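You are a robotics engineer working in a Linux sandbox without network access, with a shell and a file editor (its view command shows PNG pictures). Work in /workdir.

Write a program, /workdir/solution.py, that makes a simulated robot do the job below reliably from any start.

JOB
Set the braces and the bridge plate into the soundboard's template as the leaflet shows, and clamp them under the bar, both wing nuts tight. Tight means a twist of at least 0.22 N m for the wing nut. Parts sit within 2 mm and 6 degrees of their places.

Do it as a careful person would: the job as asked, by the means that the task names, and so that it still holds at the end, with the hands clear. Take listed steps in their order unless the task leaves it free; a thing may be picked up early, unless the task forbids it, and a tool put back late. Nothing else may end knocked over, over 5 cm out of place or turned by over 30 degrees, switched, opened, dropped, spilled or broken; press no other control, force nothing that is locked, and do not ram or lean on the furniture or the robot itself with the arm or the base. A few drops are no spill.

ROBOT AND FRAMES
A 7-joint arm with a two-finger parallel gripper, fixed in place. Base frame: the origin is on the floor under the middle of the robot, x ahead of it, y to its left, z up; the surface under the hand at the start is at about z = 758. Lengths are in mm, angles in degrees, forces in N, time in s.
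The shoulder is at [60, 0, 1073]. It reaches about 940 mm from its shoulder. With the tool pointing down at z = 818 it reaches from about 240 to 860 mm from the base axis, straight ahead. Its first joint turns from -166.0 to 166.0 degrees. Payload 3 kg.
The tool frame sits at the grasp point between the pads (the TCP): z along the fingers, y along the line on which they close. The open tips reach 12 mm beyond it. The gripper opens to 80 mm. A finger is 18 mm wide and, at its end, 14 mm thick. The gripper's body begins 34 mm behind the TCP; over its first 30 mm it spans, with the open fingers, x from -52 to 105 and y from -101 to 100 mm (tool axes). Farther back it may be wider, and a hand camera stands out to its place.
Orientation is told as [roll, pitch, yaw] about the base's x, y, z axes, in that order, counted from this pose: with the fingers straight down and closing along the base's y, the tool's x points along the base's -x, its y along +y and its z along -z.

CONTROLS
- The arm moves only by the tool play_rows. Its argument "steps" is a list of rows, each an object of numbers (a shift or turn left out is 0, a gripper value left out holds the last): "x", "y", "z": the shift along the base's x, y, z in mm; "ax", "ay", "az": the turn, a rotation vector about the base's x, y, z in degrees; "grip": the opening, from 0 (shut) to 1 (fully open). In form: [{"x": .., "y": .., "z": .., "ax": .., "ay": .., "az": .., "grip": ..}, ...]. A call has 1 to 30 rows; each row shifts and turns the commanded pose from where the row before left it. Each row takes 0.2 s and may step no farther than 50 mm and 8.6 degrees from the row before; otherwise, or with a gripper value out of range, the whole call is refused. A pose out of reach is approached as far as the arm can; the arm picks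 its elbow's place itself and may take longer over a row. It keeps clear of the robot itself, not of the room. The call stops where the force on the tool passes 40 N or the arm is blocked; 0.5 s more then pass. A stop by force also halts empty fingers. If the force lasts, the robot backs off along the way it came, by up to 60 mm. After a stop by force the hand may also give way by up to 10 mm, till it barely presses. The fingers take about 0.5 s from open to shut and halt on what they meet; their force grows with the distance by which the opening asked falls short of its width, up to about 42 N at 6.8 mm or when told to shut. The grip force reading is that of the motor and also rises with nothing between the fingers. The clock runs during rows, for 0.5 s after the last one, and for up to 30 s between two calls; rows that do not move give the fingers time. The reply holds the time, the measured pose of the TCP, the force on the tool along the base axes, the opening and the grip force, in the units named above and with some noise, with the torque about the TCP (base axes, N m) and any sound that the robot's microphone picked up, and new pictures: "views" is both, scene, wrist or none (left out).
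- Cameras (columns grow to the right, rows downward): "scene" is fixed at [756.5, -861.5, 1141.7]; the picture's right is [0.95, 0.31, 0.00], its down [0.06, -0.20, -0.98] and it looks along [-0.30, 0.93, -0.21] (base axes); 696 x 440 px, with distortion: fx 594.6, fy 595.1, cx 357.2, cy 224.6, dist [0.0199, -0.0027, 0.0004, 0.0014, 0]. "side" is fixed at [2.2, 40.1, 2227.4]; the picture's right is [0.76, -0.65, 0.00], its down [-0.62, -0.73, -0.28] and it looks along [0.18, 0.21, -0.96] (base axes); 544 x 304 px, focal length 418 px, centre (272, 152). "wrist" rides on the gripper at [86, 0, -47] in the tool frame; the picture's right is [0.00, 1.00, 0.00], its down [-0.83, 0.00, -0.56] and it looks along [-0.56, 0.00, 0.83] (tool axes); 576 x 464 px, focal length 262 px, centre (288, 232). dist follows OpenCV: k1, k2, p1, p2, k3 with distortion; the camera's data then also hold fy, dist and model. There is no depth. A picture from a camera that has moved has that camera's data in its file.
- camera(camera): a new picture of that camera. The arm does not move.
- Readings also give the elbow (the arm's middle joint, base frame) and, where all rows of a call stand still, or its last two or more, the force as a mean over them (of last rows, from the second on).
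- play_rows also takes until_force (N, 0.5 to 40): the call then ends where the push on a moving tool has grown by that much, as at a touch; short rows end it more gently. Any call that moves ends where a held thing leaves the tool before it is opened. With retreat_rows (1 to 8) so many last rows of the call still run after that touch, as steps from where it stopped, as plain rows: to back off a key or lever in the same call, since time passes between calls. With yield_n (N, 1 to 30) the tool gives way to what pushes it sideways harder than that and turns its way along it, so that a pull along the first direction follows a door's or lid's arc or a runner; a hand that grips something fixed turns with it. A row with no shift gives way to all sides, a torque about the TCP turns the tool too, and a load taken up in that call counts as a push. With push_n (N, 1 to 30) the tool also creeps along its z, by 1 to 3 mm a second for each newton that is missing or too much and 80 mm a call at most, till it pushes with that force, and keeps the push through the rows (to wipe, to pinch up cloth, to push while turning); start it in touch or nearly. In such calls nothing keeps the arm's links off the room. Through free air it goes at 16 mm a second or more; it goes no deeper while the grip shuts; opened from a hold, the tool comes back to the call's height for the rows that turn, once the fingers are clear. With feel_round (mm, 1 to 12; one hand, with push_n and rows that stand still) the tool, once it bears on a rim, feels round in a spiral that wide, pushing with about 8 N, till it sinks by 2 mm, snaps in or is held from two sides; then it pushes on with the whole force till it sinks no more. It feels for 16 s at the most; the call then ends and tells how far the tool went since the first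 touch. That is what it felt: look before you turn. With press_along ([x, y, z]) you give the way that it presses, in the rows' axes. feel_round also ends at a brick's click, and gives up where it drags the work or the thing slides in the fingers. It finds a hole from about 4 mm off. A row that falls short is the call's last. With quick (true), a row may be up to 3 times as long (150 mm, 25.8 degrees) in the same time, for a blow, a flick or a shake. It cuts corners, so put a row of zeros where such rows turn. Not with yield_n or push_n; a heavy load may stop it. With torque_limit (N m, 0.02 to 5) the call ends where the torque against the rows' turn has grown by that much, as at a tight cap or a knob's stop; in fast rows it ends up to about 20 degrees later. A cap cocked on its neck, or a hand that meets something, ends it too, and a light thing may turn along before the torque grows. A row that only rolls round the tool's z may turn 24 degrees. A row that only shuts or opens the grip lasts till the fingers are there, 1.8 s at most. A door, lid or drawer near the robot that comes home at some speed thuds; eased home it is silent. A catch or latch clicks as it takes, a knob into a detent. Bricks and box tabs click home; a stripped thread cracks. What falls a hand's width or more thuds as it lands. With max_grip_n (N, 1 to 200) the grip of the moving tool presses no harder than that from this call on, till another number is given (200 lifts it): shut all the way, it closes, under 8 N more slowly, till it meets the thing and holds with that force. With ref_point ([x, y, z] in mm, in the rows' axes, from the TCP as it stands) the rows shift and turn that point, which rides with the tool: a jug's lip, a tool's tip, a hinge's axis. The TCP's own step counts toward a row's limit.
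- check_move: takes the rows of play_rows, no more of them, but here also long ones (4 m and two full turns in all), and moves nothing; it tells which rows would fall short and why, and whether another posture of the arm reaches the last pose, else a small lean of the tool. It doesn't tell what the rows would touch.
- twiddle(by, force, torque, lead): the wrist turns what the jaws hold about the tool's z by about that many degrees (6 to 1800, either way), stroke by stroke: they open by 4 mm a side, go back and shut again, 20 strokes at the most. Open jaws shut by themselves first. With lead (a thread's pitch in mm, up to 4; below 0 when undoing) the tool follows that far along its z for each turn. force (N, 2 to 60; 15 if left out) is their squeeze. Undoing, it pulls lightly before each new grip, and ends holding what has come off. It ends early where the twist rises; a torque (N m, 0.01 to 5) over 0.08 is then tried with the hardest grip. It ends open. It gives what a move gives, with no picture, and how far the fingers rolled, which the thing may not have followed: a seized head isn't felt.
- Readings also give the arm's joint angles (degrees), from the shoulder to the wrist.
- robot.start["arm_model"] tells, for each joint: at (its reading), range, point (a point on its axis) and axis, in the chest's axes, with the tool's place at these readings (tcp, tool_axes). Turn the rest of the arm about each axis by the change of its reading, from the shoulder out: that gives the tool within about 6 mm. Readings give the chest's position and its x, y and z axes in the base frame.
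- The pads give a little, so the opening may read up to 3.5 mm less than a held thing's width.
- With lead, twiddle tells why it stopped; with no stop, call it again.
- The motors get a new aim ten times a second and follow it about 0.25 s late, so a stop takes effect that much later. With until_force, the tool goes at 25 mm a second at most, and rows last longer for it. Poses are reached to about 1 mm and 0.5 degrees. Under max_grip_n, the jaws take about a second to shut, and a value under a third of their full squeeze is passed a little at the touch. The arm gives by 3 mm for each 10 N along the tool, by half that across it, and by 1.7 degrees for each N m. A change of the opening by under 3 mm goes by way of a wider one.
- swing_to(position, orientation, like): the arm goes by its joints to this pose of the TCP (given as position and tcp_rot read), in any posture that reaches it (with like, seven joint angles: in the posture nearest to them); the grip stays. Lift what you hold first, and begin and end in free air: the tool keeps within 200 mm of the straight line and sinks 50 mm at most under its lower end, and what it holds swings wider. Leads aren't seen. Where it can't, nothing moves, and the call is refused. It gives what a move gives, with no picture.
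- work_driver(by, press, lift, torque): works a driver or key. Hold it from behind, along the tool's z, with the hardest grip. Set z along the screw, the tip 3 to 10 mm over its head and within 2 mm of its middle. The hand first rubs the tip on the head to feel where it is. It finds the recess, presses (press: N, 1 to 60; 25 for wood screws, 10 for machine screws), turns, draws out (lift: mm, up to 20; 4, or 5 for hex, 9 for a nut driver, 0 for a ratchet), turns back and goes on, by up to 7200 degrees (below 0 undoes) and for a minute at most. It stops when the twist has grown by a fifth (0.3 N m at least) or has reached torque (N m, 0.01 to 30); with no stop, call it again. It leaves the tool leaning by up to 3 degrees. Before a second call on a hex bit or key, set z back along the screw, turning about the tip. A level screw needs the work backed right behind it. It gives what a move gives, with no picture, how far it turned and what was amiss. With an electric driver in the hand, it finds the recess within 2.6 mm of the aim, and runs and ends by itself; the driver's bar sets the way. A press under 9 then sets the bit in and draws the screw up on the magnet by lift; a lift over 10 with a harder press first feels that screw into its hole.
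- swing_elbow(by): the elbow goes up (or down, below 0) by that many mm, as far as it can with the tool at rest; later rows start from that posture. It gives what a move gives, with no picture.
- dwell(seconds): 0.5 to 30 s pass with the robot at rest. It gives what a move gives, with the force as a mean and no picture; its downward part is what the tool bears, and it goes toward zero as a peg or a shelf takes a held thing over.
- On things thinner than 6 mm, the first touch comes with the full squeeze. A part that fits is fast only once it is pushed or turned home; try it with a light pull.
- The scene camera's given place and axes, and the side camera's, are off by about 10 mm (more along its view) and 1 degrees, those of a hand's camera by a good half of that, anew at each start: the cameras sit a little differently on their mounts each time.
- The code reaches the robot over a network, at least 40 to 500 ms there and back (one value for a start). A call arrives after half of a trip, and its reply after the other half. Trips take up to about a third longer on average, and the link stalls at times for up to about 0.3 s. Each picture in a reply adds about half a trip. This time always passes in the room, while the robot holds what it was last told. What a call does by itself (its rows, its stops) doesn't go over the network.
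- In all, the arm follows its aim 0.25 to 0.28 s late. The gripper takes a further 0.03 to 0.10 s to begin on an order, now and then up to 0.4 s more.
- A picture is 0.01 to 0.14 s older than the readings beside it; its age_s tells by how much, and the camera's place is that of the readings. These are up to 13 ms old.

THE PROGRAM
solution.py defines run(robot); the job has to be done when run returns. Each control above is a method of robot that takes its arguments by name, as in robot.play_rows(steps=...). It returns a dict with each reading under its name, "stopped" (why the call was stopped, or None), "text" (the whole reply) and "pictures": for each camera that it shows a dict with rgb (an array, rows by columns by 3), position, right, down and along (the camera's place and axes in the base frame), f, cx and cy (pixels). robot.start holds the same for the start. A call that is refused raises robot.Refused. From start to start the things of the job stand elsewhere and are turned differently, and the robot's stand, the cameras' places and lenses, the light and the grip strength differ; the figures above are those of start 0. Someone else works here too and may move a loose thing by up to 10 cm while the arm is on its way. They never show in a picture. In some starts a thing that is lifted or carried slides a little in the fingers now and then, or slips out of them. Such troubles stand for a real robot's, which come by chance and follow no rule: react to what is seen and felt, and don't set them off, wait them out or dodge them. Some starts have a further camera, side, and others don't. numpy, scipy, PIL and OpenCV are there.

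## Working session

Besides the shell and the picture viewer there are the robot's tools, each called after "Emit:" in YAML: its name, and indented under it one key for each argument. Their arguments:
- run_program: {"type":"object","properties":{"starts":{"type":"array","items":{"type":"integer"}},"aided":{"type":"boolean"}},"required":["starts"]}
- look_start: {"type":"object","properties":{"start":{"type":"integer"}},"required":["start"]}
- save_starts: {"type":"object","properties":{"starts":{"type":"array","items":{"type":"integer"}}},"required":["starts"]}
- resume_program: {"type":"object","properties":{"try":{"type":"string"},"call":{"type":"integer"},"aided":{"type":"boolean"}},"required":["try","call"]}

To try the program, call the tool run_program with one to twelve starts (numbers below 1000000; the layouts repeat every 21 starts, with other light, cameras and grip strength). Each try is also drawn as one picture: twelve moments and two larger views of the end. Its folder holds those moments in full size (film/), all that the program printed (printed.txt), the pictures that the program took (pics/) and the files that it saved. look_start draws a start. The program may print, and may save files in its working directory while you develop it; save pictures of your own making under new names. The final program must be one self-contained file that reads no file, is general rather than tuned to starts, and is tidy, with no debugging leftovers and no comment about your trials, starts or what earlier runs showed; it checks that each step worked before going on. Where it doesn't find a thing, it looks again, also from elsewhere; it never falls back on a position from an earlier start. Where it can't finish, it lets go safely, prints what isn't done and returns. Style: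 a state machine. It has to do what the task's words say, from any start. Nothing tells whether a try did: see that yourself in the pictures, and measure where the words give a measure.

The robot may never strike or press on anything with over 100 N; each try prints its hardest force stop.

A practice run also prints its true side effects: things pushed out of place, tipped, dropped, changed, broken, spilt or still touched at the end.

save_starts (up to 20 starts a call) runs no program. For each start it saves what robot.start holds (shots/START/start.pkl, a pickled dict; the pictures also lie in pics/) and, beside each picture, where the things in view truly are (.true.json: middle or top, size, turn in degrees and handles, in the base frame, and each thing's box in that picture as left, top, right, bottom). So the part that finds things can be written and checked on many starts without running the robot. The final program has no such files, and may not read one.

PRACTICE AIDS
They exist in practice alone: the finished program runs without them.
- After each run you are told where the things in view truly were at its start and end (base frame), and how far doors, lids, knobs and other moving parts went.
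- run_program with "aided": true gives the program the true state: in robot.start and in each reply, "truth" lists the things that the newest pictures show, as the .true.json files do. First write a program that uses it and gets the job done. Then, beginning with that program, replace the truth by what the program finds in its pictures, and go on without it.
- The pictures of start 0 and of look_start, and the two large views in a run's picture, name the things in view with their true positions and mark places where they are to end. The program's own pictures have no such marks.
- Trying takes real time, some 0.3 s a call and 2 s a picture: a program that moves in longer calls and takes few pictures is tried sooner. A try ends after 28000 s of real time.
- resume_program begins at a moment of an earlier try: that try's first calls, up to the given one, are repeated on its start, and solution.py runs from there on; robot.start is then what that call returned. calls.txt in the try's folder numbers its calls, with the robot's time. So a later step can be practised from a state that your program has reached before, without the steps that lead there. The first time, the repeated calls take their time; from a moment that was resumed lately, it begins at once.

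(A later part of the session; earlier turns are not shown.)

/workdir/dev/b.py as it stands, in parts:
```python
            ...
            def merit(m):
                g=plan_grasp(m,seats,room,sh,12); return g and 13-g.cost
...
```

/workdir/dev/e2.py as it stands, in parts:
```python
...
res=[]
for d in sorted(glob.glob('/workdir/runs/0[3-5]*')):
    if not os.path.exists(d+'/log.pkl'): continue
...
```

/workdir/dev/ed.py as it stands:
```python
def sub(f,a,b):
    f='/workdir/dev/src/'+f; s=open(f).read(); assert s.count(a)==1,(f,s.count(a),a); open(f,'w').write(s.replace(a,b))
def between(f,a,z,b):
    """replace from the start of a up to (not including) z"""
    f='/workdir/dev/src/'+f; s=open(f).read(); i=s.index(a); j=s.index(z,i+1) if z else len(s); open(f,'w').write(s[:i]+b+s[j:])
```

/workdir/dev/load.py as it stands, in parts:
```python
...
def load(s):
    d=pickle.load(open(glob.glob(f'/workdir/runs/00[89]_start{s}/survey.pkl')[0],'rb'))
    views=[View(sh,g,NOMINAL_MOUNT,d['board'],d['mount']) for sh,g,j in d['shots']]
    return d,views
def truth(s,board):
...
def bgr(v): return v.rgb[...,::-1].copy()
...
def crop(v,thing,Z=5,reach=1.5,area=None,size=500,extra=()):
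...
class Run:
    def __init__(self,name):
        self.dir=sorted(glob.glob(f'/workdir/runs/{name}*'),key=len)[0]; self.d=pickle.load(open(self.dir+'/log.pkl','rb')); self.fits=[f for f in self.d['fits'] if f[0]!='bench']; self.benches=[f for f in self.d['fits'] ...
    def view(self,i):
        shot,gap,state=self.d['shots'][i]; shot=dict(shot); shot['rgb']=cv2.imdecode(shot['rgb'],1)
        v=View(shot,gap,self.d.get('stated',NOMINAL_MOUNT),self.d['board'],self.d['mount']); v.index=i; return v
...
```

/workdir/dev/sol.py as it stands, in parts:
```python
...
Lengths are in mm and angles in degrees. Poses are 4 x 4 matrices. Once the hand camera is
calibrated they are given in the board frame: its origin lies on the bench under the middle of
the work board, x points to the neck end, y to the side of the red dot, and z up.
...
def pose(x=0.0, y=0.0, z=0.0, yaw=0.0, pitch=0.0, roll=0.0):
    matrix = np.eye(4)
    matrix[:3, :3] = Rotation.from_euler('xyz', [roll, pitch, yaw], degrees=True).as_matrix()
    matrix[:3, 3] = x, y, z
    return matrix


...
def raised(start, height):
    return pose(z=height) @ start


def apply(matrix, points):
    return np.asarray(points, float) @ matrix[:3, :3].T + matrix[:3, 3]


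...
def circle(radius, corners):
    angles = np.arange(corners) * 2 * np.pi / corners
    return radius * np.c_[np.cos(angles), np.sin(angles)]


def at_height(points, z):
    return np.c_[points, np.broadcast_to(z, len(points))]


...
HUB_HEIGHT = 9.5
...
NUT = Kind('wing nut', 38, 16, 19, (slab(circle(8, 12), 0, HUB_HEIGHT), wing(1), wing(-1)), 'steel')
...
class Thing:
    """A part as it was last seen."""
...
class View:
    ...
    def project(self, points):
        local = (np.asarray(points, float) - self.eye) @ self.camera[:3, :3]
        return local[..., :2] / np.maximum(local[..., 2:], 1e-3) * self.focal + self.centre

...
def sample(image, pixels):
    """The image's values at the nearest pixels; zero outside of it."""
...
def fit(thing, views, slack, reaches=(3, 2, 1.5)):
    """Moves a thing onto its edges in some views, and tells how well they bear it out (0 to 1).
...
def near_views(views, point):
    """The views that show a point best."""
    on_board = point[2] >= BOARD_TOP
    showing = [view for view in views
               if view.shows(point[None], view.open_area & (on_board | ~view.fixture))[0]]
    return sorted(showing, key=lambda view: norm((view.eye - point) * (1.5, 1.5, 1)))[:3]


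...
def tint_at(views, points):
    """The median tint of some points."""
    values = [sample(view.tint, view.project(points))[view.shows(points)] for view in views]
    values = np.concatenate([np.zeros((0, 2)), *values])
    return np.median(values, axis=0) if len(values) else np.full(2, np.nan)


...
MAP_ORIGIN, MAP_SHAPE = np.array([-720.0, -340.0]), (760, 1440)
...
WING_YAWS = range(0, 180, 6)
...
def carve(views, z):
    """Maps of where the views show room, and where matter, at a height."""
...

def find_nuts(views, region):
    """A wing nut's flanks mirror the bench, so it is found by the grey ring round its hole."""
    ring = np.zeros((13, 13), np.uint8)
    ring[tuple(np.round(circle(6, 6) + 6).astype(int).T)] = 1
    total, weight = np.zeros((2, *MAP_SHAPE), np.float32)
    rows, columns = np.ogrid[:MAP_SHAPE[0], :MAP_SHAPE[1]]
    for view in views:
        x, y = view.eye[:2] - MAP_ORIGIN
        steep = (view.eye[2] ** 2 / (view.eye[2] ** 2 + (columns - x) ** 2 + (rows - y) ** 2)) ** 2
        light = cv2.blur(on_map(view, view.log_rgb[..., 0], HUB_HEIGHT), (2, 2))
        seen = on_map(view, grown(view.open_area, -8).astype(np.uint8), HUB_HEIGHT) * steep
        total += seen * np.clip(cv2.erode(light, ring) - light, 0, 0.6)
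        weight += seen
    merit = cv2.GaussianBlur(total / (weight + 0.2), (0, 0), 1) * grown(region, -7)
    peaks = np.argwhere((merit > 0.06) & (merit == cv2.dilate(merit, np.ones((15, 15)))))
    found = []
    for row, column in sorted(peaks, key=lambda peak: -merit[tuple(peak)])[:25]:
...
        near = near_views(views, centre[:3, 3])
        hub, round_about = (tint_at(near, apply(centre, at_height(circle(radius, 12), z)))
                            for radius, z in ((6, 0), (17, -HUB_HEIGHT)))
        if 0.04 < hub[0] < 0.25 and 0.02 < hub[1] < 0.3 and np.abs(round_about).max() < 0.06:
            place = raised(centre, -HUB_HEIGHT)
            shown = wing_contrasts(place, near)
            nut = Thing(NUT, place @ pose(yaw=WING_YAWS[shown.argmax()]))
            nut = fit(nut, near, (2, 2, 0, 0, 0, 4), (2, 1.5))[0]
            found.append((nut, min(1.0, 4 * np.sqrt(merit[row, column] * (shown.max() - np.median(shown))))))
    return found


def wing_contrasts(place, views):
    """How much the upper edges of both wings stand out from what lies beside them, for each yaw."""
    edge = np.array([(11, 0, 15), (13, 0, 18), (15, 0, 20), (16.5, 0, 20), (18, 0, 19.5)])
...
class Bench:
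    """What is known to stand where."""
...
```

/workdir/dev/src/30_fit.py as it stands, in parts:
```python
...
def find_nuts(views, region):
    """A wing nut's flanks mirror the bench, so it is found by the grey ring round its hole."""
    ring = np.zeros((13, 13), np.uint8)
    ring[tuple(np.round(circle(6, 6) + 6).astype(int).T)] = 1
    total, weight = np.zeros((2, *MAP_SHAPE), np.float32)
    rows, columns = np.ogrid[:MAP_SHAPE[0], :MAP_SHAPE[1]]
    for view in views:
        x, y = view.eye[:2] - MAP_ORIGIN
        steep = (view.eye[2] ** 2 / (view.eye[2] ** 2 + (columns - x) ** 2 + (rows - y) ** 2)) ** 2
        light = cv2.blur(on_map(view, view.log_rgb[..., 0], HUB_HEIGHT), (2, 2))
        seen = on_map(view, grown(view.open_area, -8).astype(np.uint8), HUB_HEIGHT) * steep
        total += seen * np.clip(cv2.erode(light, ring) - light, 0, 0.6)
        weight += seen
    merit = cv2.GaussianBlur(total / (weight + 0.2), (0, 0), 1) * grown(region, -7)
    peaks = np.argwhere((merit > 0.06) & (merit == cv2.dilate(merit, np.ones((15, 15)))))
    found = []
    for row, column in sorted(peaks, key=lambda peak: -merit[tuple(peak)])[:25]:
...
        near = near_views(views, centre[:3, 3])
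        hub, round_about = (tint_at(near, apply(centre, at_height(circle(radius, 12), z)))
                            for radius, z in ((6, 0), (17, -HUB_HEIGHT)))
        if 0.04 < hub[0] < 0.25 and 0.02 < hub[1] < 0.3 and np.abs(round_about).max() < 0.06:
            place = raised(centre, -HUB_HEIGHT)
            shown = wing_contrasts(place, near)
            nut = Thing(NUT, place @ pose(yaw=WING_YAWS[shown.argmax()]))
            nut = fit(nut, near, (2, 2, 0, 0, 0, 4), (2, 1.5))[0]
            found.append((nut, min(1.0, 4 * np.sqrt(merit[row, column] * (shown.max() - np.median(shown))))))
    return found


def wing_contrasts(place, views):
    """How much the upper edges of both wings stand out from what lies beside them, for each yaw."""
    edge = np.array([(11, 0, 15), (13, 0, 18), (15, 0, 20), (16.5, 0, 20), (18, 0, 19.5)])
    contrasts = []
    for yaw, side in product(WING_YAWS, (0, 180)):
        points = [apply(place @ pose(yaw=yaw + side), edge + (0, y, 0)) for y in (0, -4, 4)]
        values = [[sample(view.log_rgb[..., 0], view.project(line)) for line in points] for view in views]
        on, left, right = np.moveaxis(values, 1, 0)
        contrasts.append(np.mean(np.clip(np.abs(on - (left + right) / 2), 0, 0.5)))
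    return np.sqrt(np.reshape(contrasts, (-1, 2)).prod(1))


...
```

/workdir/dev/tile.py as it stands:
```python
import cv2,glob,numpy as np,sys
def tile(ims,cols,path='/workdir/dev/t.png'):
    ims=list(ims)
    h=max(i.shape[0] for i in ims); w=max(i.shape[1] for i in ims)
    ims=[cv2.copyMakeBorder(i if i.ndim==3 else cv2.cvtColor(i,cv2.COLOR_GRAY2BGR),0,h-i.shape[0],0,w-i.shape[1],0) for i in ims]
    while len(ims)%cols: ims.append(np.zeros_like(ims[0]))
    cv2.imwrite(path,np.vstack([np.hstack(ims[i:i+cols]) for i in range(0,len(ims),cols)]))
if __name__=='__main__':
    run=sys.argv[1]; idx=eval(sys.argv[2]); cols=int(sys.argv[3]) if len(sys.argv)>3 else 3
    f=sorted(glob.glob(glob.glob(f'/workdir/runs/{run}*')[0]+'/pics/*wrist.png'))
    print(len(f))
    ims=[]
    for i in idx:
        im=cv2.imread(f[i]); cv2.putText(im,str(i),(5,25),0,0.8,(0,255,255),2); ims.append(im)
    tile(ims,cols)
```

Emit:
run_program:
  starts: [251,252,253,257]

```text
start 251: the program ran to its end; ended at 1372 s after 640 calls; force stops 0; side effects: none; picture: runs/056_start251/film.png
truly, at the start (base frame, mm): red-marked cross brace middle [-8.0, 817.0, 748.0], turned 52.0 degrees; blue-marked cross brace middle [188.0, 750.0, 748.0], turned 46.0 degrees; wide shoulder brace middle [43.0, 737.0, 748.0], turned -118.0 degrees; long tone bar middle [166.0, 690.0, 748.0], turned -133.0 degrees; short tone bar middle [692.0, 428.0, 748.0], turned 152.0 degrees; finger brace middle [569.0, 281.0, 746.0], turned -165.0 degrees; finger brace middle [752.0, 324.0, 746.0], turned -152.0 degrees; finger brace middle [616.0, 279.0, 746.0], turned -144.0 degrees; finger brace middle [746.0, 245.0, 746.0], turned -5.0 degrees; flat neck graft middle [637.0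, 195.0, 744.0], turned -31.0 degrees; bridge plate middle [641.0, 349.0, 756.0], turned 51.0 degrees; clamp bar middle [274.0, 398.0, 749.0], turned 141.0 degrees; wing nut middle [501.0, 319.0, 750.0], turned 23.0 degrees; wing nut middle [514.0, 205.0, 750.0], turned -129.0 degrees; bridge plate rest middle [641.0, 349.0, 747.0], turned -39.0 degrees; leaflet middle [643.0, 687.0, 873.0], turned -47.0 degrees
truly, at the end (base frame, mm): red-marked cross brace middle [375.0, 549.0, 768.0], turned 0.0 degrees; blue-marked cross brace middle [405.0, 579.0, 768.0], turned -90.0 degrees; wide shoulder brace middle [481.0, 473.0, 768.0], turned 45.0 degrees; long tone bar middle [327.0, 635.0, 768.0], turned 60.0 degrees; short tone bar middle [291.0, 644.0, 768.0], turned -117.0 degrees; finger brace middle [436.0, 649.0, 767.0], turned -180.0 degrees; finger brace middle [345.0, 518.0, 767.0], turned -90.0 degrees; finger brace middle [436.0, 610.0, 767.0], turned 180.0 degrees; finger brace middle [306.0, 519.0, 767.0], turned 90.0 degrees; flat neck graft middle [500.0, 454.0, 765.0], turned 45.0 degrees; bridge plate middle [359.0, 597.0, 763.0], turned -45.0 degrees; clamp bar middle [393.0, 562.0, 785.0], turned 135.0 degrees; wing nut middle [535.0, 419.0, 804.0], turned 131.0 degrees; wing nut middle [250.0, 705.0, 804.0], turned -13.0 degrees; leaflet middle [643.0, 687.0, 873.0], turned -47.0 degrees
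take: the arm was stopped (stopped: INJECTED)
run_nut_down: the arm was stopped (stopped: INJECTED)
run_nut_down: the arm was stopped (stopped: INJECTED)
run_nut_down: the arm was stopped (stopped: INJECTED)

start 252: the program ran to its end; ended at 1278 s after 713 calls; force stops 0; side effects: none; picture: runs/056_start252/film.png
truly, at the start (base frame, mm): red-marked cross brace middle [50.0, 692.0, 748.0], turned 46.0 degrees; blue-marked cross brace middle [96.0, 667.0, 748.0], turned 44.0 degrees; wide shoulder brace middle [-124.0, 664.0, 748.0], turned 97.0 degrees; long tone bar middle [70.0, 820.0, 748.0], turned 24.0 degrees; short tone bar middle [456.0, 236.0, 748.0], turned 22.0 degrees; finger brace middle [688.0, 307.0, 746.0], turned -51.0 degrees; finger brace middle [491.0, 25.0, 746.0], turned 92.0 degrees; finger brace middle [309.0, 169.0, 746.0], turned -50.0 degrees; finger brace middle [472.0, 167.0, 746.0], turned 54.0 degrees; flat neck graft middle [647.0, 97.0, 744.0], turned -51.0 degrees; bridge plate middle [565.0, 300.0, 756.0], turned 66.0 degrees; clamp bar middle [80.0, 389.0, 749.0], turned -49.0 degrees; wing nut middle [434.0, 92.0, 750.0], turned 133.0 degrees; wing nut middle [668.0, 483.0, 750.0], turned 128.0 degrees
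truly, at the end (base frame, mm): red-marked cross brace middle [269.0, 443.0, 768.0], turned 0.0 degrees; blue-marked cross brace middle [299.0, 474.0, 768.0], turned -90.0 degrees; wide shoulder brace middle [375.0, 367.0, 768.0], turned 45.0 degrees; long tone bar middle [221.0, 530.0, 768.0], turned -120.0 degrees; short tone bar middle [185.0, 538.0, 768.0], turned 63.0 degrees; finger brace middle [199.0, 413.0, 767.0], turned -90.0 degrees; finger brace middle [330.0, 503.0, 767.0], turned -180.0 degrees; finger brace middle [239.0, 413.0, 767.0], turned -90.0 degrees; finger brace middle [330.0, 543.0, 767.0], turned -180.0 degrees; flat neck graft middle [394.0, 348.0, 765.0], turned 44.0 degrees; bridge plate middle [253.0, 490.0, 763.0], turned -45.0 degrees; clamp bar middle [286.0, 456.0, 785.0], turned -45.0 degrees; wing nut middle [144.0, 599.0, 804.0], turned 138.0 degrees; wing nut middle [429.0, 313.0, 804.0], turned 65.0 degrees; leaflet middle [466.0, 706.0, 873.0], turned -37.0 degrees
check_seated: the arm was stopped (stopped: INJECTED)
recover: the arm was stopped (stopped: INJECTED)
take: the arm was stopped (stopped: INJECTED)
carry: the part has left the hand
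carry: the part has left the hand
take: the wing nut is not where it was
carry: the arm was stopped (stopped: INJECTED)
run_nut_down: the arm was stopped (stopped: INJECTED)
run_nut_down: the arm was stopped (stopped: INJECTED)

start 253: the program ran to its end; ended at 1127 s after 601 calls; force stops 1, the hardest at 40 N; side effects: none; picture: runs/056_start253/film.png
truly, at the start (base frame, mm): red-marked cross brace middle [273.0, 600.0, 748.0], turned 52.0 degrees; blue-marked cross brace middle [130.0, 540.0, 748.0], turned -133.0 degrees; wide shoulder brace middle [121.0, 602.0, 748.0], turned -129.0 degrees; long tone bar middle [163.0, 776.0, 748.0], turned 137.0 degrees; short tone bar middle [552.0, 115.0, 748.0], turned 53.0 degrees; finger brace middle [519.0, 136.0, 746.0], turned 66.0 degrees; finger brace middle [606.0, -13.0, 746.0], turned 64.0 degrees; finger brace middle [670.0, 135.0, 746.0], turned 0.0 degrees; finger brace middle [659.0, 17.0, 746.0], turned 94.0 degrees; flat neck graft middle [584.0, 62.0, 744.0], turned -106.0 degrees; bridge plate middle [795.0, 252.0, 756.0], turned 8.0 degrees; clamp bar middle [262.0, 284.0, 749.0], turned 140.0 degrees; wing nut middle [771.0, 76.0, 750.0], turned 143.0 degrees; wing nut middle [645.0, -42.0, 750.0], turned -83.0 degrees
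truly, at the end (base frame, mm): red-marked cross brace middle [411.0, 373.0, 768.0], turned 0.0 degrees; blue-marked cross brace middle [441.0, 403.0, 768.0], turned -90.0 degrees; wide shoulder brace middle [517.0, 297.0, 768.0], turned 45.0 degrees; long tone bar middle [363.0, 458.0, 768.0], turned 60.0 degrees; short tone bar middle [326.0, 468.0, 768.0], turned 63.0 degrees; finger brace middle [380.0, 341.0, 767.0], turned 90.0 degrees; finger brace middle [341.0, 341.0, 767.0], turned 90.0 degrees; finger brace middle [471.0, 472.0, 767.0], turned 0.0 degrees; finger brace middle [471.0, 432.0, 767.0], turned -180.0 degrees; flat neck graft middle [536.0, 277.0, 765.0], turned -135.0 degrees; bridge plate middle [394.0, 420.0, 763.0], turned -45.0 degrees; clamp bar middle [428.0, 386.0, 785.0], turned 135.0 degrees; wing nut middle [285.0, 528.0, 804.0], turned -58.0 degrees; wing nut middle [571.0, 243.0, 804.0], turned -84.0 degrees; leaflet middle [578.0, 650.0, 873.0], turned -41.0 degrees
carry: the arm was stopped (stopped: INJECTED)
take: the arm was stopped (stopped: INJECTED)
run_nut_down: the arm was stopped (stopped: INJECTED)
take: something is in the way of the fingers

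start 257: the program ran to its end; ended at 1342 s after 703 calls; force stops 0; side effects: none; picture: runs/056_start257/film.png
truly, at the start (base frame, mm): red-marked cross brace middle [702.0, 397.0, 748.0], turned -7.0 degrees; blue-marked cross brace middle [515.0, 440.0, 748.0], turned 0.0 degrees; wide shoulder brace middle [394.0, 480.0, 748.0], turned -5.0 degrees; long tone bar middle [390.0, 534.0, 748.0], turned 13.0 degrees; short tone bar middle [668.0, -264.0, 748.0], turned 140.0 degrees; finger brace middle [540.0, -362.0, 746.0], turned -109.0 degrees; finger brace middle [473.0, -375.0, 746.0], turned 95.0 degrees; finger brace middle [426.0, -382.0, 746.0], turned -61.0 degrees; finger brace middle [550.0, -216.0, 746.0], turned -95.0 degrees; flat neck graft middle [398.0, -276.0, 744.0], turned -43.0 degrees; bridge plate middle [481.0, -253.0, 756.0], turned 3.0 degrees; clamp bar middle [348.0, 0.0, 749.0], turned 85.0 degrees; wing nut middle [572.0, -158.0, 750.0], turned 81.0 degrees; wing nut middle [308.0, -283.0, 750.0], turned 118.0 degrees
truly, at the end (base frame, mm): red-marked cross brace middle [504.0, 123.0, 768.0], turned -45.0 degrees; blue-marked cross brace middle [546.0, 123.0, 768.0], turned -135.0 degrees; wide shoulder brace middle [525.0, -6.0, 768.0], turned 0.0 degrees; long tone bar middle [531.0, 218.0, 768.0], turned -165.0 degrees; short tone bar middle [511.0, 250.0, 768.0], turned -162.0 degrees; finger brace middle [618.0, 150.0, 767.0], turned -45.0 degrees; finger brace middle [433.0, 150.0, 767.0], turned -135.0 degrees; finger brace middle [461.0, 122.0, 767.0], turned 46.0 degrees; finger brace middle [589.0, 122.0, 767.0], turned -45.0 degrees; flat neck graft middle [525.0, -33.0,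 765.0], turned 0.0 degrees; bridge plate middle [525.0, 168.0, 763.0], turned -90.0 degrees; clamp bar middle [525.0, 120.0, 785.0], turned 90.0 degrees; wing nut middle [525.0, 322.0, 804.0], turned 96.0 degrees; wing nut middle [308.0, -283.0, 750.0], turned 118.0 degrees; leaflet middle [838.0, 82.0, 873.0], turned -92.0 degrees
take: the arm was stopped (stopped: INJECTED)
seat: the red-marked cross brace does not go into its place
The finger brace is not found.
start_nut: the arm was stopped (stopped: INJECTED)
run_nut_down: the arm was stopped (stopped: INJECTED)
slide_clear: the wing nut is not where it was
take: the wing nut is not where it was
The wing nut is not found.
take: the wing nut is not where it was
take: the wing nut is not where it was
The wing nut is not found.
Not done: wing nut
```

```bash
cd /workdir && cat > dev/lg.sh <<'E'
#!/bin/bash
# usage: lg.sh RUN FROMREGEX [n] : compact log from first match
awk -v r="$2" '$0~r{p=1} p' /workdir/runs/$1/log.txt | grep -v "to \[.* 170 \|/correct\|come_down/lower" | sed -e "s/{[^}]*}//" -e 's/play //' -e 's/in row [0-9]*: //' -e 's/the force on the tool passed its limit at 40 N (the readings are from af/STOP40/' -e 's/it sank and bears again, or is held from two sides/SANK/' -e 's/ T \[[^]]*\]//' -e 's/np.float64//g' -e 's/  */ /g' | cut -c1-${4:-170} | head -${3:-40}
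E
chmod +x dev/lg.sh; grep -m1 "loose" runs/056_start257/log.txt | cut -c1-520; dev/lg.sh 056_start257 "^choose wing nut" 400 | grep -v "run_nut_down \|arm.play\|^ run_nut" | head -75
```

```text
   loose [('wing n', 278, 48, 0, 172), ('clamp ', 121, -177, 0, -5), ('wide s', -360, -132, 0, 85), ('short ', 384, 143, 0, 50), ('long t', -414, -136, 0, -77), ('blue-m', -320, -10, 0, 90), ('red-ma', -276, 177, 0, 83), ('bridge', 373, -44, 14, 3), ('flat n', 397, -127, 0, 48), ('finger', 336, 25, 0, -5), ('finger', 482, 15, 0, -19), ('finger', 495, -52, 0, 4), ('finger', 502, -99, 0, 29), ('wing n', 98, 211, 0, 17)] cpu 12
choose wing nut t 866.8 pic 84
 part [278.01 47.9 0. ] 1 grasp (array([ 0. , 0. , 14.2]), 180, array([0., 0.]), 28, (0.0)) slide False cpu 0
take wing nut t 866.8 pic 84
 fit take/hover wing nut [ 0.22 -0.1 0. 0. 0. -0.16] 0.51 pics [84]
 take/grip [ 0.14 -0.77 0.27 -0.05 0.14 0.27] F [-0.14 0.3 -0.08] gap 14.9
carry wing nut t 880.7 pic 85
start_nut wing nut t 907.5 pic 85
 INJECT ['start_nut', 'line_up', 'follow'] 2 2
 start_nut/line_up INJECTED [ 0.43 -0.67 8.3 -0.05 0.04 -0.15] F [ 0.45 0.03 -0.45] gap 14.9
 TROUBLE the arm was stopped (stopped: INJECTED)
recover wing nut t 909.3 pic 85
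 recover/clear_hand/lower TOUCH [-0.39 1.23 3.2 -0.55 -0.07 0.07] F [ 1. -0.2 -0.4] gap 14.6
search wing nut t 924.3 pic 85
 trace wing nut from [277.86 48.9 -0.3 ] to [277.86 48.9 -0.3 ] 1 -> [277.73 48.36 0.42] [ -0.3 -0.55 169.64] 0.9 pics [85, 86, 87]
choose wing nut t 933.1 pic 88
 part [277.73 48.36 0.42] 170 grasp (array([ 0. , 0. , 14.2]), 0, array([0., 0.]), 28, (0.0)) slide False cpu 0
take wing nut t 933.1 pic 88
 fit take/hover wing nut [-0.25 -0.12 -0. 0. 0. 0.16] 0.77 pics [88]
 take/grip [ 0.58 -0.26 -0.1 0.25 -0.06 0.02] F [0.22 0.18 0.05] gap 15.1
carry wing nut t 948.5 pic 89
start_nut wing nut t 974.6 pic 89
 start_nut/lower TOUCH [ 0.68 1.02 -1.19 -0.44 0.01 -0.02] F [ 0.7 -0.6 -0.1] gap 15.1
 start_nut/press [ 0.28 -1.48 -5.99 0.13 -0.44 179.37] F [0.8 0.2 4.5] gap 15.1
 INJECT ['run_nut_down', 'tighten', 'twist', 'follow'] 1 1
 TROUBLE the arm was stopped (stopped: INJECTED)
recover wing nut t 1089.1 pic 89
choose wing nut t 1135.2 pic 89
 part [-49.96 212.83 0. ] 167 grasp None slide (0.0, 0.0, array([-11.64, -2.9 ]), array([-119.43, -36.88])) cpu 2
slide_clear wing nut t 1135.2 pic 89
 fit slide_clear/hover wing nut [-1.01 1.72 0. 0. 0. -5.12] 0.04 pics [89]
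 TROUBLE the wing nut is not where it was
recover wing nut t 1141.5 pic 90
survey wing nut t 1144.0 pic 90
 loose [('wing n', -167, 214, 0, 122)] cpu 5
choose wing nut t 1190.0 pic 101
 part [-166.93 214.37 0. ] 122 grasp (array([-2.97, 1.58, 16.21]), -28, array([ -7.51, -14.13]), 24, (10.0)) slide False cpu 0
take wing nut t 1190.0 pic 101
 fit take/hover wing nut [-3.32 0.55 0. 0. 0. 1.11] 0.02 pics [101]
 TROUBLE the wing nut is not where it was
recover wing nut t 1195.9 pic 102
search wing nut t 1198.6 pic 102
 trace wing nut from [-166.93 214.37 0. ] to [-166.93 214.37 0. ] 122 -> [-126.45 237.72 34.66] [ -0.28 -0.49 170.02] 0.25 pics [102, 103, 104]
choose wing nut t 1207.9 pic 105
survey wing nut t 1207.9 pic 105
 loose [('wing n', -165, 213, 0, 134)] cpu 5
choose wing nut t 1256.1 pic 116
 part [-164.97 213.16 0. ] 134 grasp (array([-5.71, 3.04, 17.12]), 152, array([-15.02, -28.25]), 20, (27.8)) slide False cpu 0
take wing nut t 1256.1 pic 116
 fit take/hover wing nut [ 1.43 -3.53 0. 0. 0. 2.65] 0.02 pics [116]
 TROUBLE the wing nut is not where it was
recover wing nut t 1267.0 pic 117
survey wing nut t 1269.3 pic 117
 loose [('wing n', 10, 209, 0, 102)] cpu 4
choose wing nut t 1315.3 pic 128
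 part [ 10. 209. 0.] 102 grasp (array([-3.26, 0.81, 16.21]), -14, array([ -3.87, -15.52]), 28, (6.0)) slide False cpu 0
take wing nut t 1315.3 pic 128
 fit take/hover wing nut [-4.27 0.37 0. 0. 0. -0.16] 0.01 pics [128]
 TROUBLE the wing nut is not where it was
recover wing nut t 1320.9 pic 129
search wing nut t 1323.6 pic 129
 trace wing nut from [ 10. 209. 0.] to [ 10. 209. 0.] 102 -> [ -5.78 234.21 43.44] [ -4.79 4.51 -19.74] SIDE- 0.28 pics [129, 130, 131]
choose wing nut t 1332.6 pic 132
finish wing nut t 1332.6 pic 132
```

```bash
cd /workdir/dev && cat > e3.py <<'E'
from load import *
R=Run('056_start257')
vs=[R.view(i) for i in range(1,13)]
p=np.array([403,-217,9.5]); near=near_views(vs,p); print([v.index for v in near])
ims=[]
for v in near+[R.view(91)]:
    ims.append(crop(v,Thing(NUT,pose(403,-217,0,28)),Z=5,size=400))
top=np.hstack(ims)
B=Bench(vs); bot=np.hstack([cv2.resize(bgr(near[0]),(500,400)), cv2.resize(np.uint8(B.region[::-1]*120+carve(vs,0)[0][::-1]*100)[...,None].repeat(3,2),(1100,400))])
cv2.imwrite('t.png',np.vstack([top,bot]))
print('front',np.argmax(B.region.sum(1)>0)+MAP_ORIGIN[1])
for t,s in find_nuts(vs,B.region): print(t.pose[:3,3].round(),round(s,2))
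c=pose(403,-217,9.5)
print([tint_at(near, apply(c, at_height(circle(r, 12), z))).round(3) for r,z in ((6,0),(17,-9.5))])
E
python3 e3.py
```

```text
[7, 6]Traceback (most recent call last):
  File "/workdir/dev/e3.py", line 10, in <module>
    cv2.imwrite('t.png',np.vstack([top,bot]))
                        ~~~~~~~~~^^^^^^^^^^^
    return _nx.concatenate(arrs, 0, dtype=dtype, casting=casting)
           ~~~~~~~~~~~~~~~^^^^^^^^^^^^^^^^^^^^^^^^^^^^^^^^^^^^^^^
ValueError: all the input array dimensions except for the concatenation axis must match exactly, but along dimension 1, the array at index 0 has size 1200 and the array at index 1 has size 1600
```

View /workdir/dev/t.png

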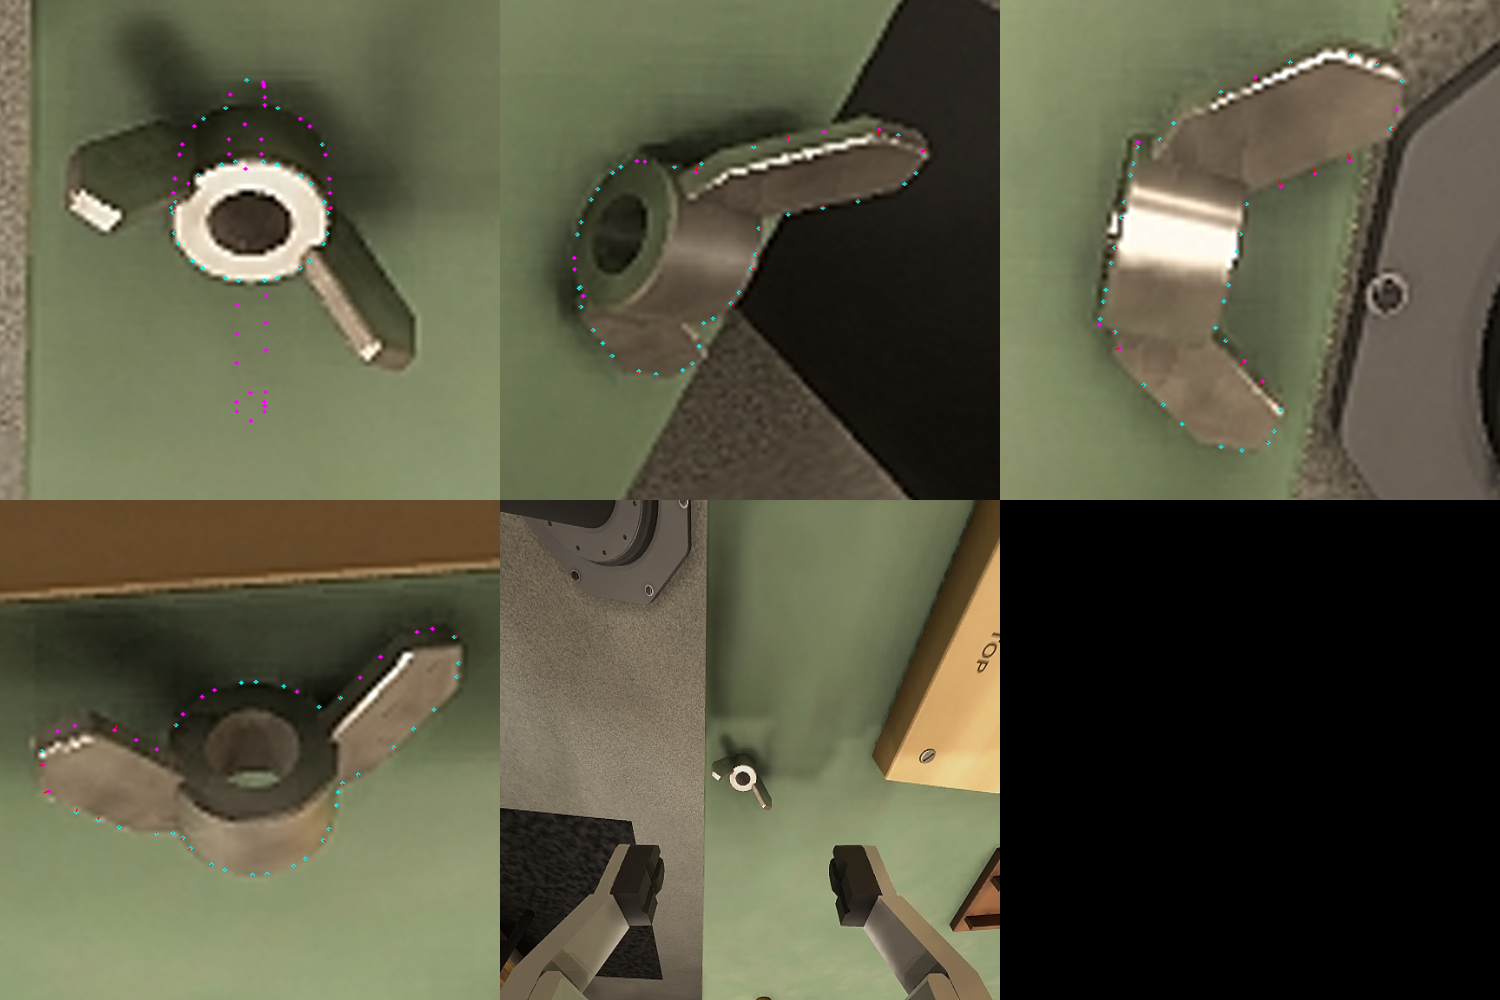

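```bash
cd /workdir/dev && sed -i 's/for v in near+\[R.view(91)\]:/for v in near+[R.view(91),R.view(106)]:/' e3.py && python3 e3.py
```

```text
[7, 6]
front -237.0
[278.  48.   0.] 1.0
[-11. 212.   0.] 0.39
[ 98. 211.   0.] 0.4
[-38. 216.   0.] 0.31
[125. 210.   0.] 0.32
[117. 208.   0.] 0.34
[array([0.03 , 0.244]), array([0.01 , 0.016])]
```

View /workdir/dev/t.png

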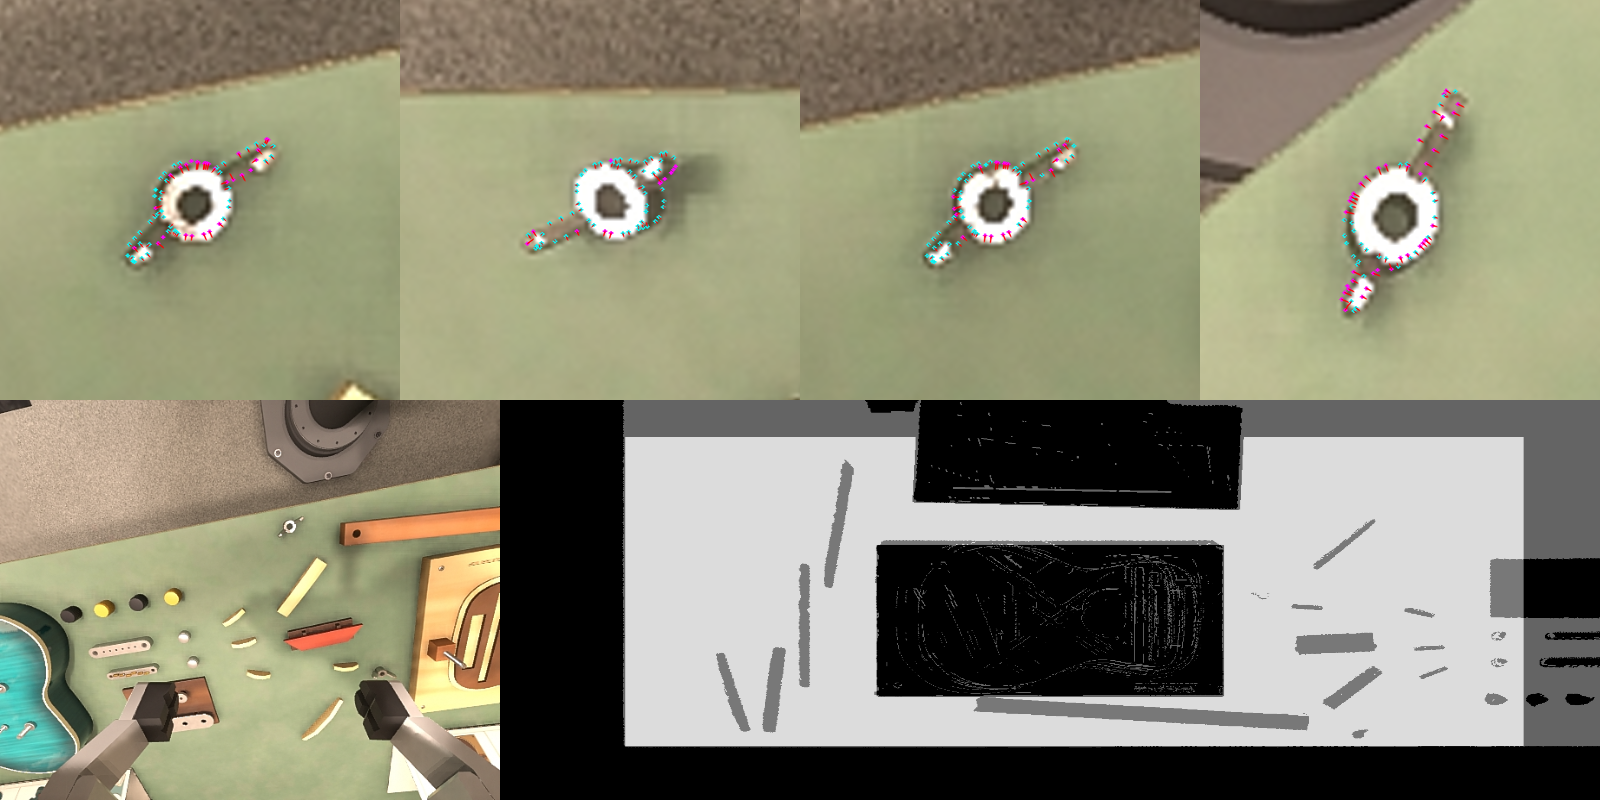

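```bash
cd /workdir/dev && cat > e4.py <<'E'
from load import *
import os,re,inspect as I
from multiprocessing import Pool
src=I.getsource(sol.find_nuts)
src=src[:src.index("    found = []")]+'''    out=[]
    for row, column in sorted(peaks, key=lambda peak: -merit[tuple(peak)])[:25]:
        centre = pose(*(MAP_ORIGIN + (column, row)), HUB_HEIGHT)
        near = near_views(views, centre[:3, 3])
        if not near: continue
        hub, round_about = (tint_at(near, apply(centre, at_height(circle(radius, 12), z)))
                            for radius, z in ((6, 0), (17, -HUB_HEIGHT)))
        place = raised(centre, -HUB_HEIGHT)
        shown = wing_contrasts(place, near)
        nut = Thing(NUT, place @ pose(yaw=WING_YAWS[shown.argmax()]))
        nut,sup = fit(nut, near, (2, 2, 0, 0, 0, 4), (2, 1.5))
        ring=apply(centre, at_height(circle(6, 12), 0))
        rgb=np.median(np.concatenate([sample(v.rgb,v.project(ring)) for v in near]),axis=0)
        out.append([*centre[:2,3],merit[row,column],*hub,*round_about,shown.max()-np.median(shown),sup,*rgb])
    return out
'''
exec(src.replace('def find_nuts','def peaks_of'))
def one(d):
    try:
        R=Run(d); s=int(d.split('start')[1]); st=[x[2] for x in R.d['shots']]
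        ids=[i for i,x in enumerate(st[:16]) if x in('calibrate','survey')]
        vs=[R.view(i) for i in ids]; B=Bench(vs)
        T=np.array([t[1][:2] for t in truth(s%21,R.d['board']) if t[0]=='wing nut']).reshape(-1,2)
        P=peaks_of(vs,B.region)
        return s,T,np.array(P)
    except Exception as e: return None
ds={}
for d in sorted(glob.glob('/workdir/runs/0[3-5]*')):
    if os.path.exists(d+'/log.pkl'): ds[d.split('start')[1]]=d.split('/')[-1]
with Pool(2) as p: res=[r for r in p.map(one,list(ds.values())) if r]
pickle.dump(res,open('/tmp/nuts.pkl','wb')); print(len(ds),len(res))
E
time python3 e4.py
```

```text
51 51
real	2m7.089s
user	3m33.465s
sys	0m12.636s
```

```bash
cd /workdir/dev && cat > e5.py <<'E'
import pickle,numpy as np
np.set_printoptions(precision=2,suppress=True,linewidth=200)
res=pickle.load(open('/tmp/nuts.pkl','rb')); TR=[];FA=[]
for s,T,P in res:
    if len(T)<2: print('truth short',s,len(T))
    d=np.linalg.norm(P[:,None,:2]-T[None],axis=2) if len(T) else np.full((len(P),1),99.)
    if len(T) and (d.min(0)>4).any(): print('no peak',s,T,d.min(0))
    for p,dd in zip(P,d.min(1)): (TR if dd<4 else FA).append([s,*p])
TR=np.array(TR);FA=np.array(FA)
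print('cols s x y merit hubR hubB aroundR aroundB wing sup r g b'); print(len(TR),len(FA))
for q in (0,3,50,97,100): print('T',q,np.percentile(TR,q,axis=0)[3:])
for q in (0,50,90,99,100): print('F',q,np.nanpercentile(FA,q,axis=0)[3:])
sc=lambda A:np.minimum(9,4*np.sqrt(A[:,3]*A[:,8]))
ok=lambda A:np.abs(A[:,6:8]).max(1)<0.06
print('true lowest'); print(np.c_[TR,sc(TR)][np.argsort(sc(TR))[:5]])
print('true lowest sup'); print(np.c_[TR,sc(TR)][np.argsort(TR[:,9])[:4]])
F=FA[ok(FA)]; print('false w/ bare round',len(F)); print(np.c_[F,sc(F)][np.argsort(-sc(F))[:16]])
E
python3 e5.py
```

```text
cols s x y merit hubR hubB aroundR aroundB wing sup r g b
102 1087
T 0 [  0.18   0.03   0.07  -0.02  -0.02   0.06   0.53 115.   109.5   92.  ]
T 3 [  0.22   0.1    0.07  -0.01  -0.01   0.09   0.64 119.56 113.5   96.  ]
T 50 [  0.44   0.15   0.13   0.01   0.01   0.17   0.87 180.25 167.75 152.25]
T 97 [  0.52   0.17   0.23   0.02   0.02   0.27   0.95 255.   255.   254.97]
T 100 [  0.52   0.17   0.25   0.05   0.02   0.31   0.95 255.   255.   255.  ]
F 0 [ 0.06 -0.   -0.23 -0.02 -0.2   0.01  0.   45.   31.   15.5 ]
F 50 [  0.09   0.17   0.01   0.03  -0.     0.12   0.04 105.5  101.5   77.  ]
F 90 [  0.22   0.44   0.07   0.38   0.02   0.3    0.12 174.5  149.7  119.7 ]
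F 99 [  0.32   0.52   0.14   0.46   0.12   0.39   0.2  222.07 210.07 181.69]
F 100 [  0.45   0.63   0.15   0.63   0.14   0.43   0.24 255.   255.   255.  ]
true lowest
[[252.   252.   290.     0.22   0.15   0.08   0.02   0.     0.08   0.64 124.   113.5   92.     0.55]
 [  0.   251.   290.     0.32   0.15   0.07   0.01   0.     0.06   0.65 115.   109.5   93.     0.57]
 [255.   249.   183.     0.18   0.15   0.08   0.01  -0.     0.13   0.85 134.   122.   100.     0.61]
 [ 21.   252.   290.     0.23   0.16   0.07   0.02   0.     0.11   0.83 126.5  125.   113.5    0.65]
 [256.   310.   206.     0.22   0.15   0.09   0.01   0.     0.14   0.77 124.   115.5   99.     0.7 ]]
true lowest sup
[[ 236.    279.     48.      0.43    0.16    0.13    0.01    0.01    0.11    0.53  155.5   148.    135.      0.88]
 [ 253.    457.   -148.      0.34    0.13    0.11    0.      0.01    0.2     0.6   191.5   188.5   164.      1.05]
 [  27.    273.     32.      0.41    0.09    0.14    0.02    0.      0.13    0.61  255.    255.    253.      0.91]
 [ 230.    249.    -94.      0.43    0.16    0.15    0.01    0.01    0.15    0.64  168.    165.    151.5     1.  ]]
false w/ bare round 598
[[ 241.   -324.    -14.      0.09    0.13   -0.02    0.04   -0.01    0.4     0.04   76.     83.5    62.5     0.77]
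 [ 241.    318.   -128.      0.16    0.06    0.04    0.02    0.02    0.22    0.06   78.     88.     67.      0.76]
 [  31.   -323.    -15.      0.09    0.13   -0.03    0.03   -0.      0.38    0.04   81.     89.5    70.      0.76]
 [ 237.   -298.   -199.      0.09    0.07    0.02    0.05    0.03    0.4     0.01   70.5    78.     62.      0.75]
 [ 237.   -333.   -196.      0.08    0.06    0.02    0.05    0.02    0.4     0.01   64.5    69.5    54.      0.74]
 [ 212.     53.    205.      0.18    0.13    0.02    0.01   -0.      0.18    0.03   83.5    92.5    73.5     0.72]
 [ 237.    -13.   -194.      0.08    0.41   -0.11    0.01    0.01    0.39    0.04   45.     34.     19.      0.7 ]
 [ 241.   -329.     -2.      0.08    0.13   -0.05    0.05   -0.02    0.38    0.05   73.5    75.5    52.5     0.7 ]
 [  41.   -151.   -204.      0.07    0.08    0.01    0.01    0.01    0.43    0.02   98.5   108.5    83.      0.7 ]
 [ 237.    -56.   -190.      0.08    0.39   -0.15    0.01    0.      0.4     0.05   46.     33.     19.      0.7 ]
 [ 211.    322.   -110.      0.08    0.09   -0.      0.05   -0.01    0.36    0.01  115.    122.5    99.5     0.68]
 [ 224.    -84.   -179.      0.09    0.39   -0.15    0.01   -0.      0.32    0.04   65.     43.5    27.5     0.68]
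 [ 225.     58.   -198.      0.07    0.41   -0.2     0.02    0.01    0.39    0.04   64.     46.5    24.      0.68]
 [ 241.   -343.     31.      0.08    0.17   -0.07    0.05   -0.02    0.37    0.04   66.5    71.5    53.      0.68]
 [ 240.    -37.   -172.      0.08    0.33   -0.11    0.01    0.      0.35    0.03   64.     63.     42.      0.68]
 [ 228.     -4.   -169.      0.08    0.33   -0.14    0.01   -0.01    0.34    0.02   52.5    34.5    18.5     0.68]]
```

```bash
cd /workdir && python3 - <<'E'
import sys; sys.path.insert(0,'dev')
from ed import *
between('30_fit.py','        centre = pose(*(MAP_ORIGIN + (column, row)), HUB_HEIGHT)','def wing_contrasts','''        place = pose(*(MAP_ORIGIN + (column, row)))
        near = near_views(views, raised(place, HUB_HEIGHT)[:3, 3])
        if near:
            nut = Thing(NUT, place @ pose(yaw=WING_YAWS[wing_contrasts(place, near).argmax()]))
            found.append(fit(nut, near, (2, 2, 0, 0, 0, 4), (2, 1.5)))
    return [(nut, min(1.5 * support, 1)) for nut, support in found if support > 0.35]


''')
sub('30_fit.py','so it is found by the grey ring round its hole','so it is found by the bright ring round its hole')
E
dev/lg.sh 056_start257 "^take red" 26 150; echo ...; grep -n "^choose finger\|^survey\|^search" runs/056_start257/log.txt | head -20
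```

```text
take red-marked cross brace t 166.1 pic 28
 fit take/hover red-marked c [0.32 0.25 0. 0. 0. 0.01] 0.84 pics [28]
 take/grip [-0.64 -0.04 -0.11 0.21 -0.56 0.07] F [0.25 0.29 0.18] gap 6.8
carry red-marked cross brace t 178.8 pic 29
seat red-marked cross brace t 185.2 pic 29
 seat/push_in/lower TOUCH [ 0.4 0.6 4.6 -0.19 0.15 -0.15] F [-1.3 -0.8 -0.2] gap 6.8
 seat/push_in/press SANK [ 0.4 -1. 2.1 0.16 0.5 0.25] F [ 0.49 -2.58 7.31] gap 6.8
 seat/push_in/lower TOUCH [ 0.5 -1. 2.1 0.16 0.5 0.15] F [-0.7 0.1 1.3] gap 6.8
 seat/push_in/press SANK [ 0.7 0.4 2.1 -0.12 0.22 0.05] F [-0.5 0.33 8.09] gap 6.8
 seat/push_in/lower TOUCH [0.3 0.3 2.1 0.23 0.15 0.05] F [-0.3 -0.7 1.5] gap 6.8
 seat/push_in/press SANK [ 0.6 -1.1 1.9 0.87 0.64 0.05] F [-0.02 -0.92 7.48] gap 6.8
 seat/push_in/lower TOUCH [ 0.8 -1.9 6. -0.05 0.01 -0.35] F [0.7 0. 0. ] gap 6.8
 seat/push_in/press SANK [ 1.2 -0.3 2. 0.09 0.15 0.15] F [1.15 0.05 7.42] gap 6.8
 seat/push_in/lower TOUCH [ 1.2 -0.3 2.1 0.09 0.15 0.15] F [-0.5 -0.1 -0.1] gap 6.8
 seat/push_in/press SANK [ 0.3 0.5 2.1 -0.19 -0.13 0.25] F [-0.87 -1.35 8.24] gap 6.8
 TROUBLE the red-marked cross brace does not go into its place
recover red-marked cross brace t 230.0 pic 29
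 recover/clear_hand/lower TOUCH [-0.62 0.47 4.7 0.1 0.25 0.07] F [-0.4 0.2 1. ] gap 6.8
search red-marked cross brace t 245.5 pic 29
 trace red-marked c from [-277.42 177.3 1.73] to [-277.42 177.3 1.73] 83 -> [-277.32 177.22 0.01] [ 0.55 0.08 83.34] 0.9 pics [29, 30, 31]
choose red-marked cross brace t 254.2 pic 32
inspect red-marked cross brace t 254.2 pic 32
 fit inspect/shows_seated/fit_in_seat bridge plate [ 0.28 -0.3 -0.26 -0.19 0.2 0.02] 0.94 pics [32, 33, 34, 35]
choose red-marked cross brace t 271.9 pic 36
 part [-277.32 177.22 0.01] 83 grasp (array([-20. , 0. , 17.7]), 0, array([0., 0.]), 20, (1.3)) slide False cpu 0
take red-marked cross brace t 271.9 pic 36
...
3:survey bridge plate t 21.9 pic 6
13:survey bridge plate t 73.1 pic 14
60:search red-marked cross brace t 245.5 pic 29
139:choose finger brace t 486.1 pic 48
155:choose finger brace t 530.9 pic 51
156:choose finger brace t 530.9 pic 51
170:choose finger brace t 562.3 pic 54
171:choose finger brace t 562.3 pic 54
186:choose finger brace t 604.9 pic 57
187:choose finger brace t 604.9 pic 57
188:survey finger brace t 604.9 pic 57
190:choose finger brace t 647.7 pic 68
206:choose finger brace t 693.2 pic 71
285:search wing nut t 924.3 pic 85
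329:survey wing nut t 1144.0 pic 90
337:search wing nut t 1198.6 pic 102
340:survey wing nut t 1207.9 pic 105
348:survey wing nut t 1269.3 pic 117
356:search wing nut t 1323.6 pic 129
```

```bash
cd /workdir && grep -E "^seat|^cross|^ease|push_in/(press|lower)|ease_in/(lower|press)" runs/056_start257/log.txt | sed -e "s/{[^}]*}//" -e 's/play //' -e 's/in row [0-9]*: //' -e 's/it sank and bears again, or is held from two sides/SANK/' -e 's/ F \[.*//' -e 's/  */ /g' | awk 'NR<4||NR>14' | cut -c1-100 | head -44; sed -n 1,16p runs/056_start257/log.txt | grep -v loose| cut -c1-160 | tail -8
```

```text
ease_in bridge plate t 146.7 pic 26
 ease_in/lower TOUCH [ 0.38 -0.1 2. -0.19 -0.1 -0.17]
 ease_in/press [ 0.08 0.7 2.3 0.31 0. -0.07]
seat red-marked cross brace t 291.0 pic 37
 seat/push_in/lower TOUCH [-0.01 -0.48 2.84 -0.01 0.22 0.03]
 seat/push_in/press SANK [-0.11 -0.98 -0.26 0.56 0.5 0.14]
cross blue-marked cross brace t 336.2 pic 40
 cross/push_in/lower TOUCH [ 0.11 0.77 0. -0.27 0.01 0.28]
seat long tone bar t 390.1 pic 43
 seat/push_in/lower TOUCH [-0.42 -1.47 4.3 0.21 -0.29 -0.32]
 seat/push_in/press [ 1.89 -5.27 1.6 0.42 0.08 0.88]
 seat/push_in/lower TOUCH [ 0.08 0.83 2.2 -0.16 -0.08 -0.12]
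 seat/push_in/press SANK [ 0.88 0.53 -0.6 0.07 0.61 -0.12]
seat short tone bar t 457.3 pic 46
 seat/push_in/lower TOUCH [-0.83 0.37 3.1 0.07 0.01 -0.05]
 seat/push_in/press [-0.33 0.37 -0.8 0.11 0.55 0.65]
seat finger brace t 508.7 pic 49
 seat/push_in/lower TOUCH [-0.89 1.49 4.1 -0.07 -0.18 0.13]
 seat/push_in/press SANK [ 0.72 -1.01 -0.2 -0.42 0.18 -0.27]
seat finger brace t 548.5 pic 52
 seat/push_in/lower TOUCH [ 0.03 -0.83 -0.1 0.02 -0.1 0.22]
seat finger brace t 590.9 pic 55
 seat/push_in/lower TOUCH [-0.15 0.5 0.2 -0.18 -0.18 0.03]
seat finger brace t 674.1 pic 69
 seat/push_in/lower TOUCH [-0.82 0.06 3.3 -0.49 -0.06 -0.03]
 seat/push_in/press SANK [ 0.38 0.06 -0.2 0.29 0.02 0.77]
seat flat neck graft t 711.3 pic 72
 seat/push_in/lower TOUCH [ 0.18 -1.71 3.4 0.1 -0.38 0.45]
 seat/push_in/press SANK [-0.13 0.09 -0.9 0.2 0.12 0.55]
seat wide shoulder brace t 754.5 pic 75
 seat/push_in/lower TOUCH [ 0.35 0.59 2. 0.11 -0.15 0.29]
 seat/push_in/press [-0.85 1.09 0.2 -0.19 -0.75 0.39]
seat clamp bar t 822.6 pic 82
 seat/push_in/lower TOUCH [-0.48 0.73 16.6 0.33 0.16 -0.06]
 seat/push_in/press [ 0.52 0.44 0.4 -0.67 0.25 1.34]
   fit take/hover bridge plate [-0.12  0.4   0.    0.    0.    0.1 ] 0.79 pics [13]
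   INJECT ['take', 'come_down', 'come_near', 'follow'] 3 4
   play take/come_down/come_near {}  INJECTED [-1.95  3.05  1.4  -0.26  0.06 -0.24] F [-0.23  0.23 -0.43] T [0.01, -0.01, 0.0] gap 35.9
  TROUBLE the arm was stopped (stopped: INJECTED)
recover bridge plate t 70.3 pic 14
survey bridge plate t 73.1 pic 14
choose bridge plate t 118.1 pic 25
   part [372.69 -43.35  14.  ] 3 grasp (array([ 0. ,  0. , 14.2]), 180, array([0., 0.]), 36, np.float64(5.0)) slide False cpu 0
```

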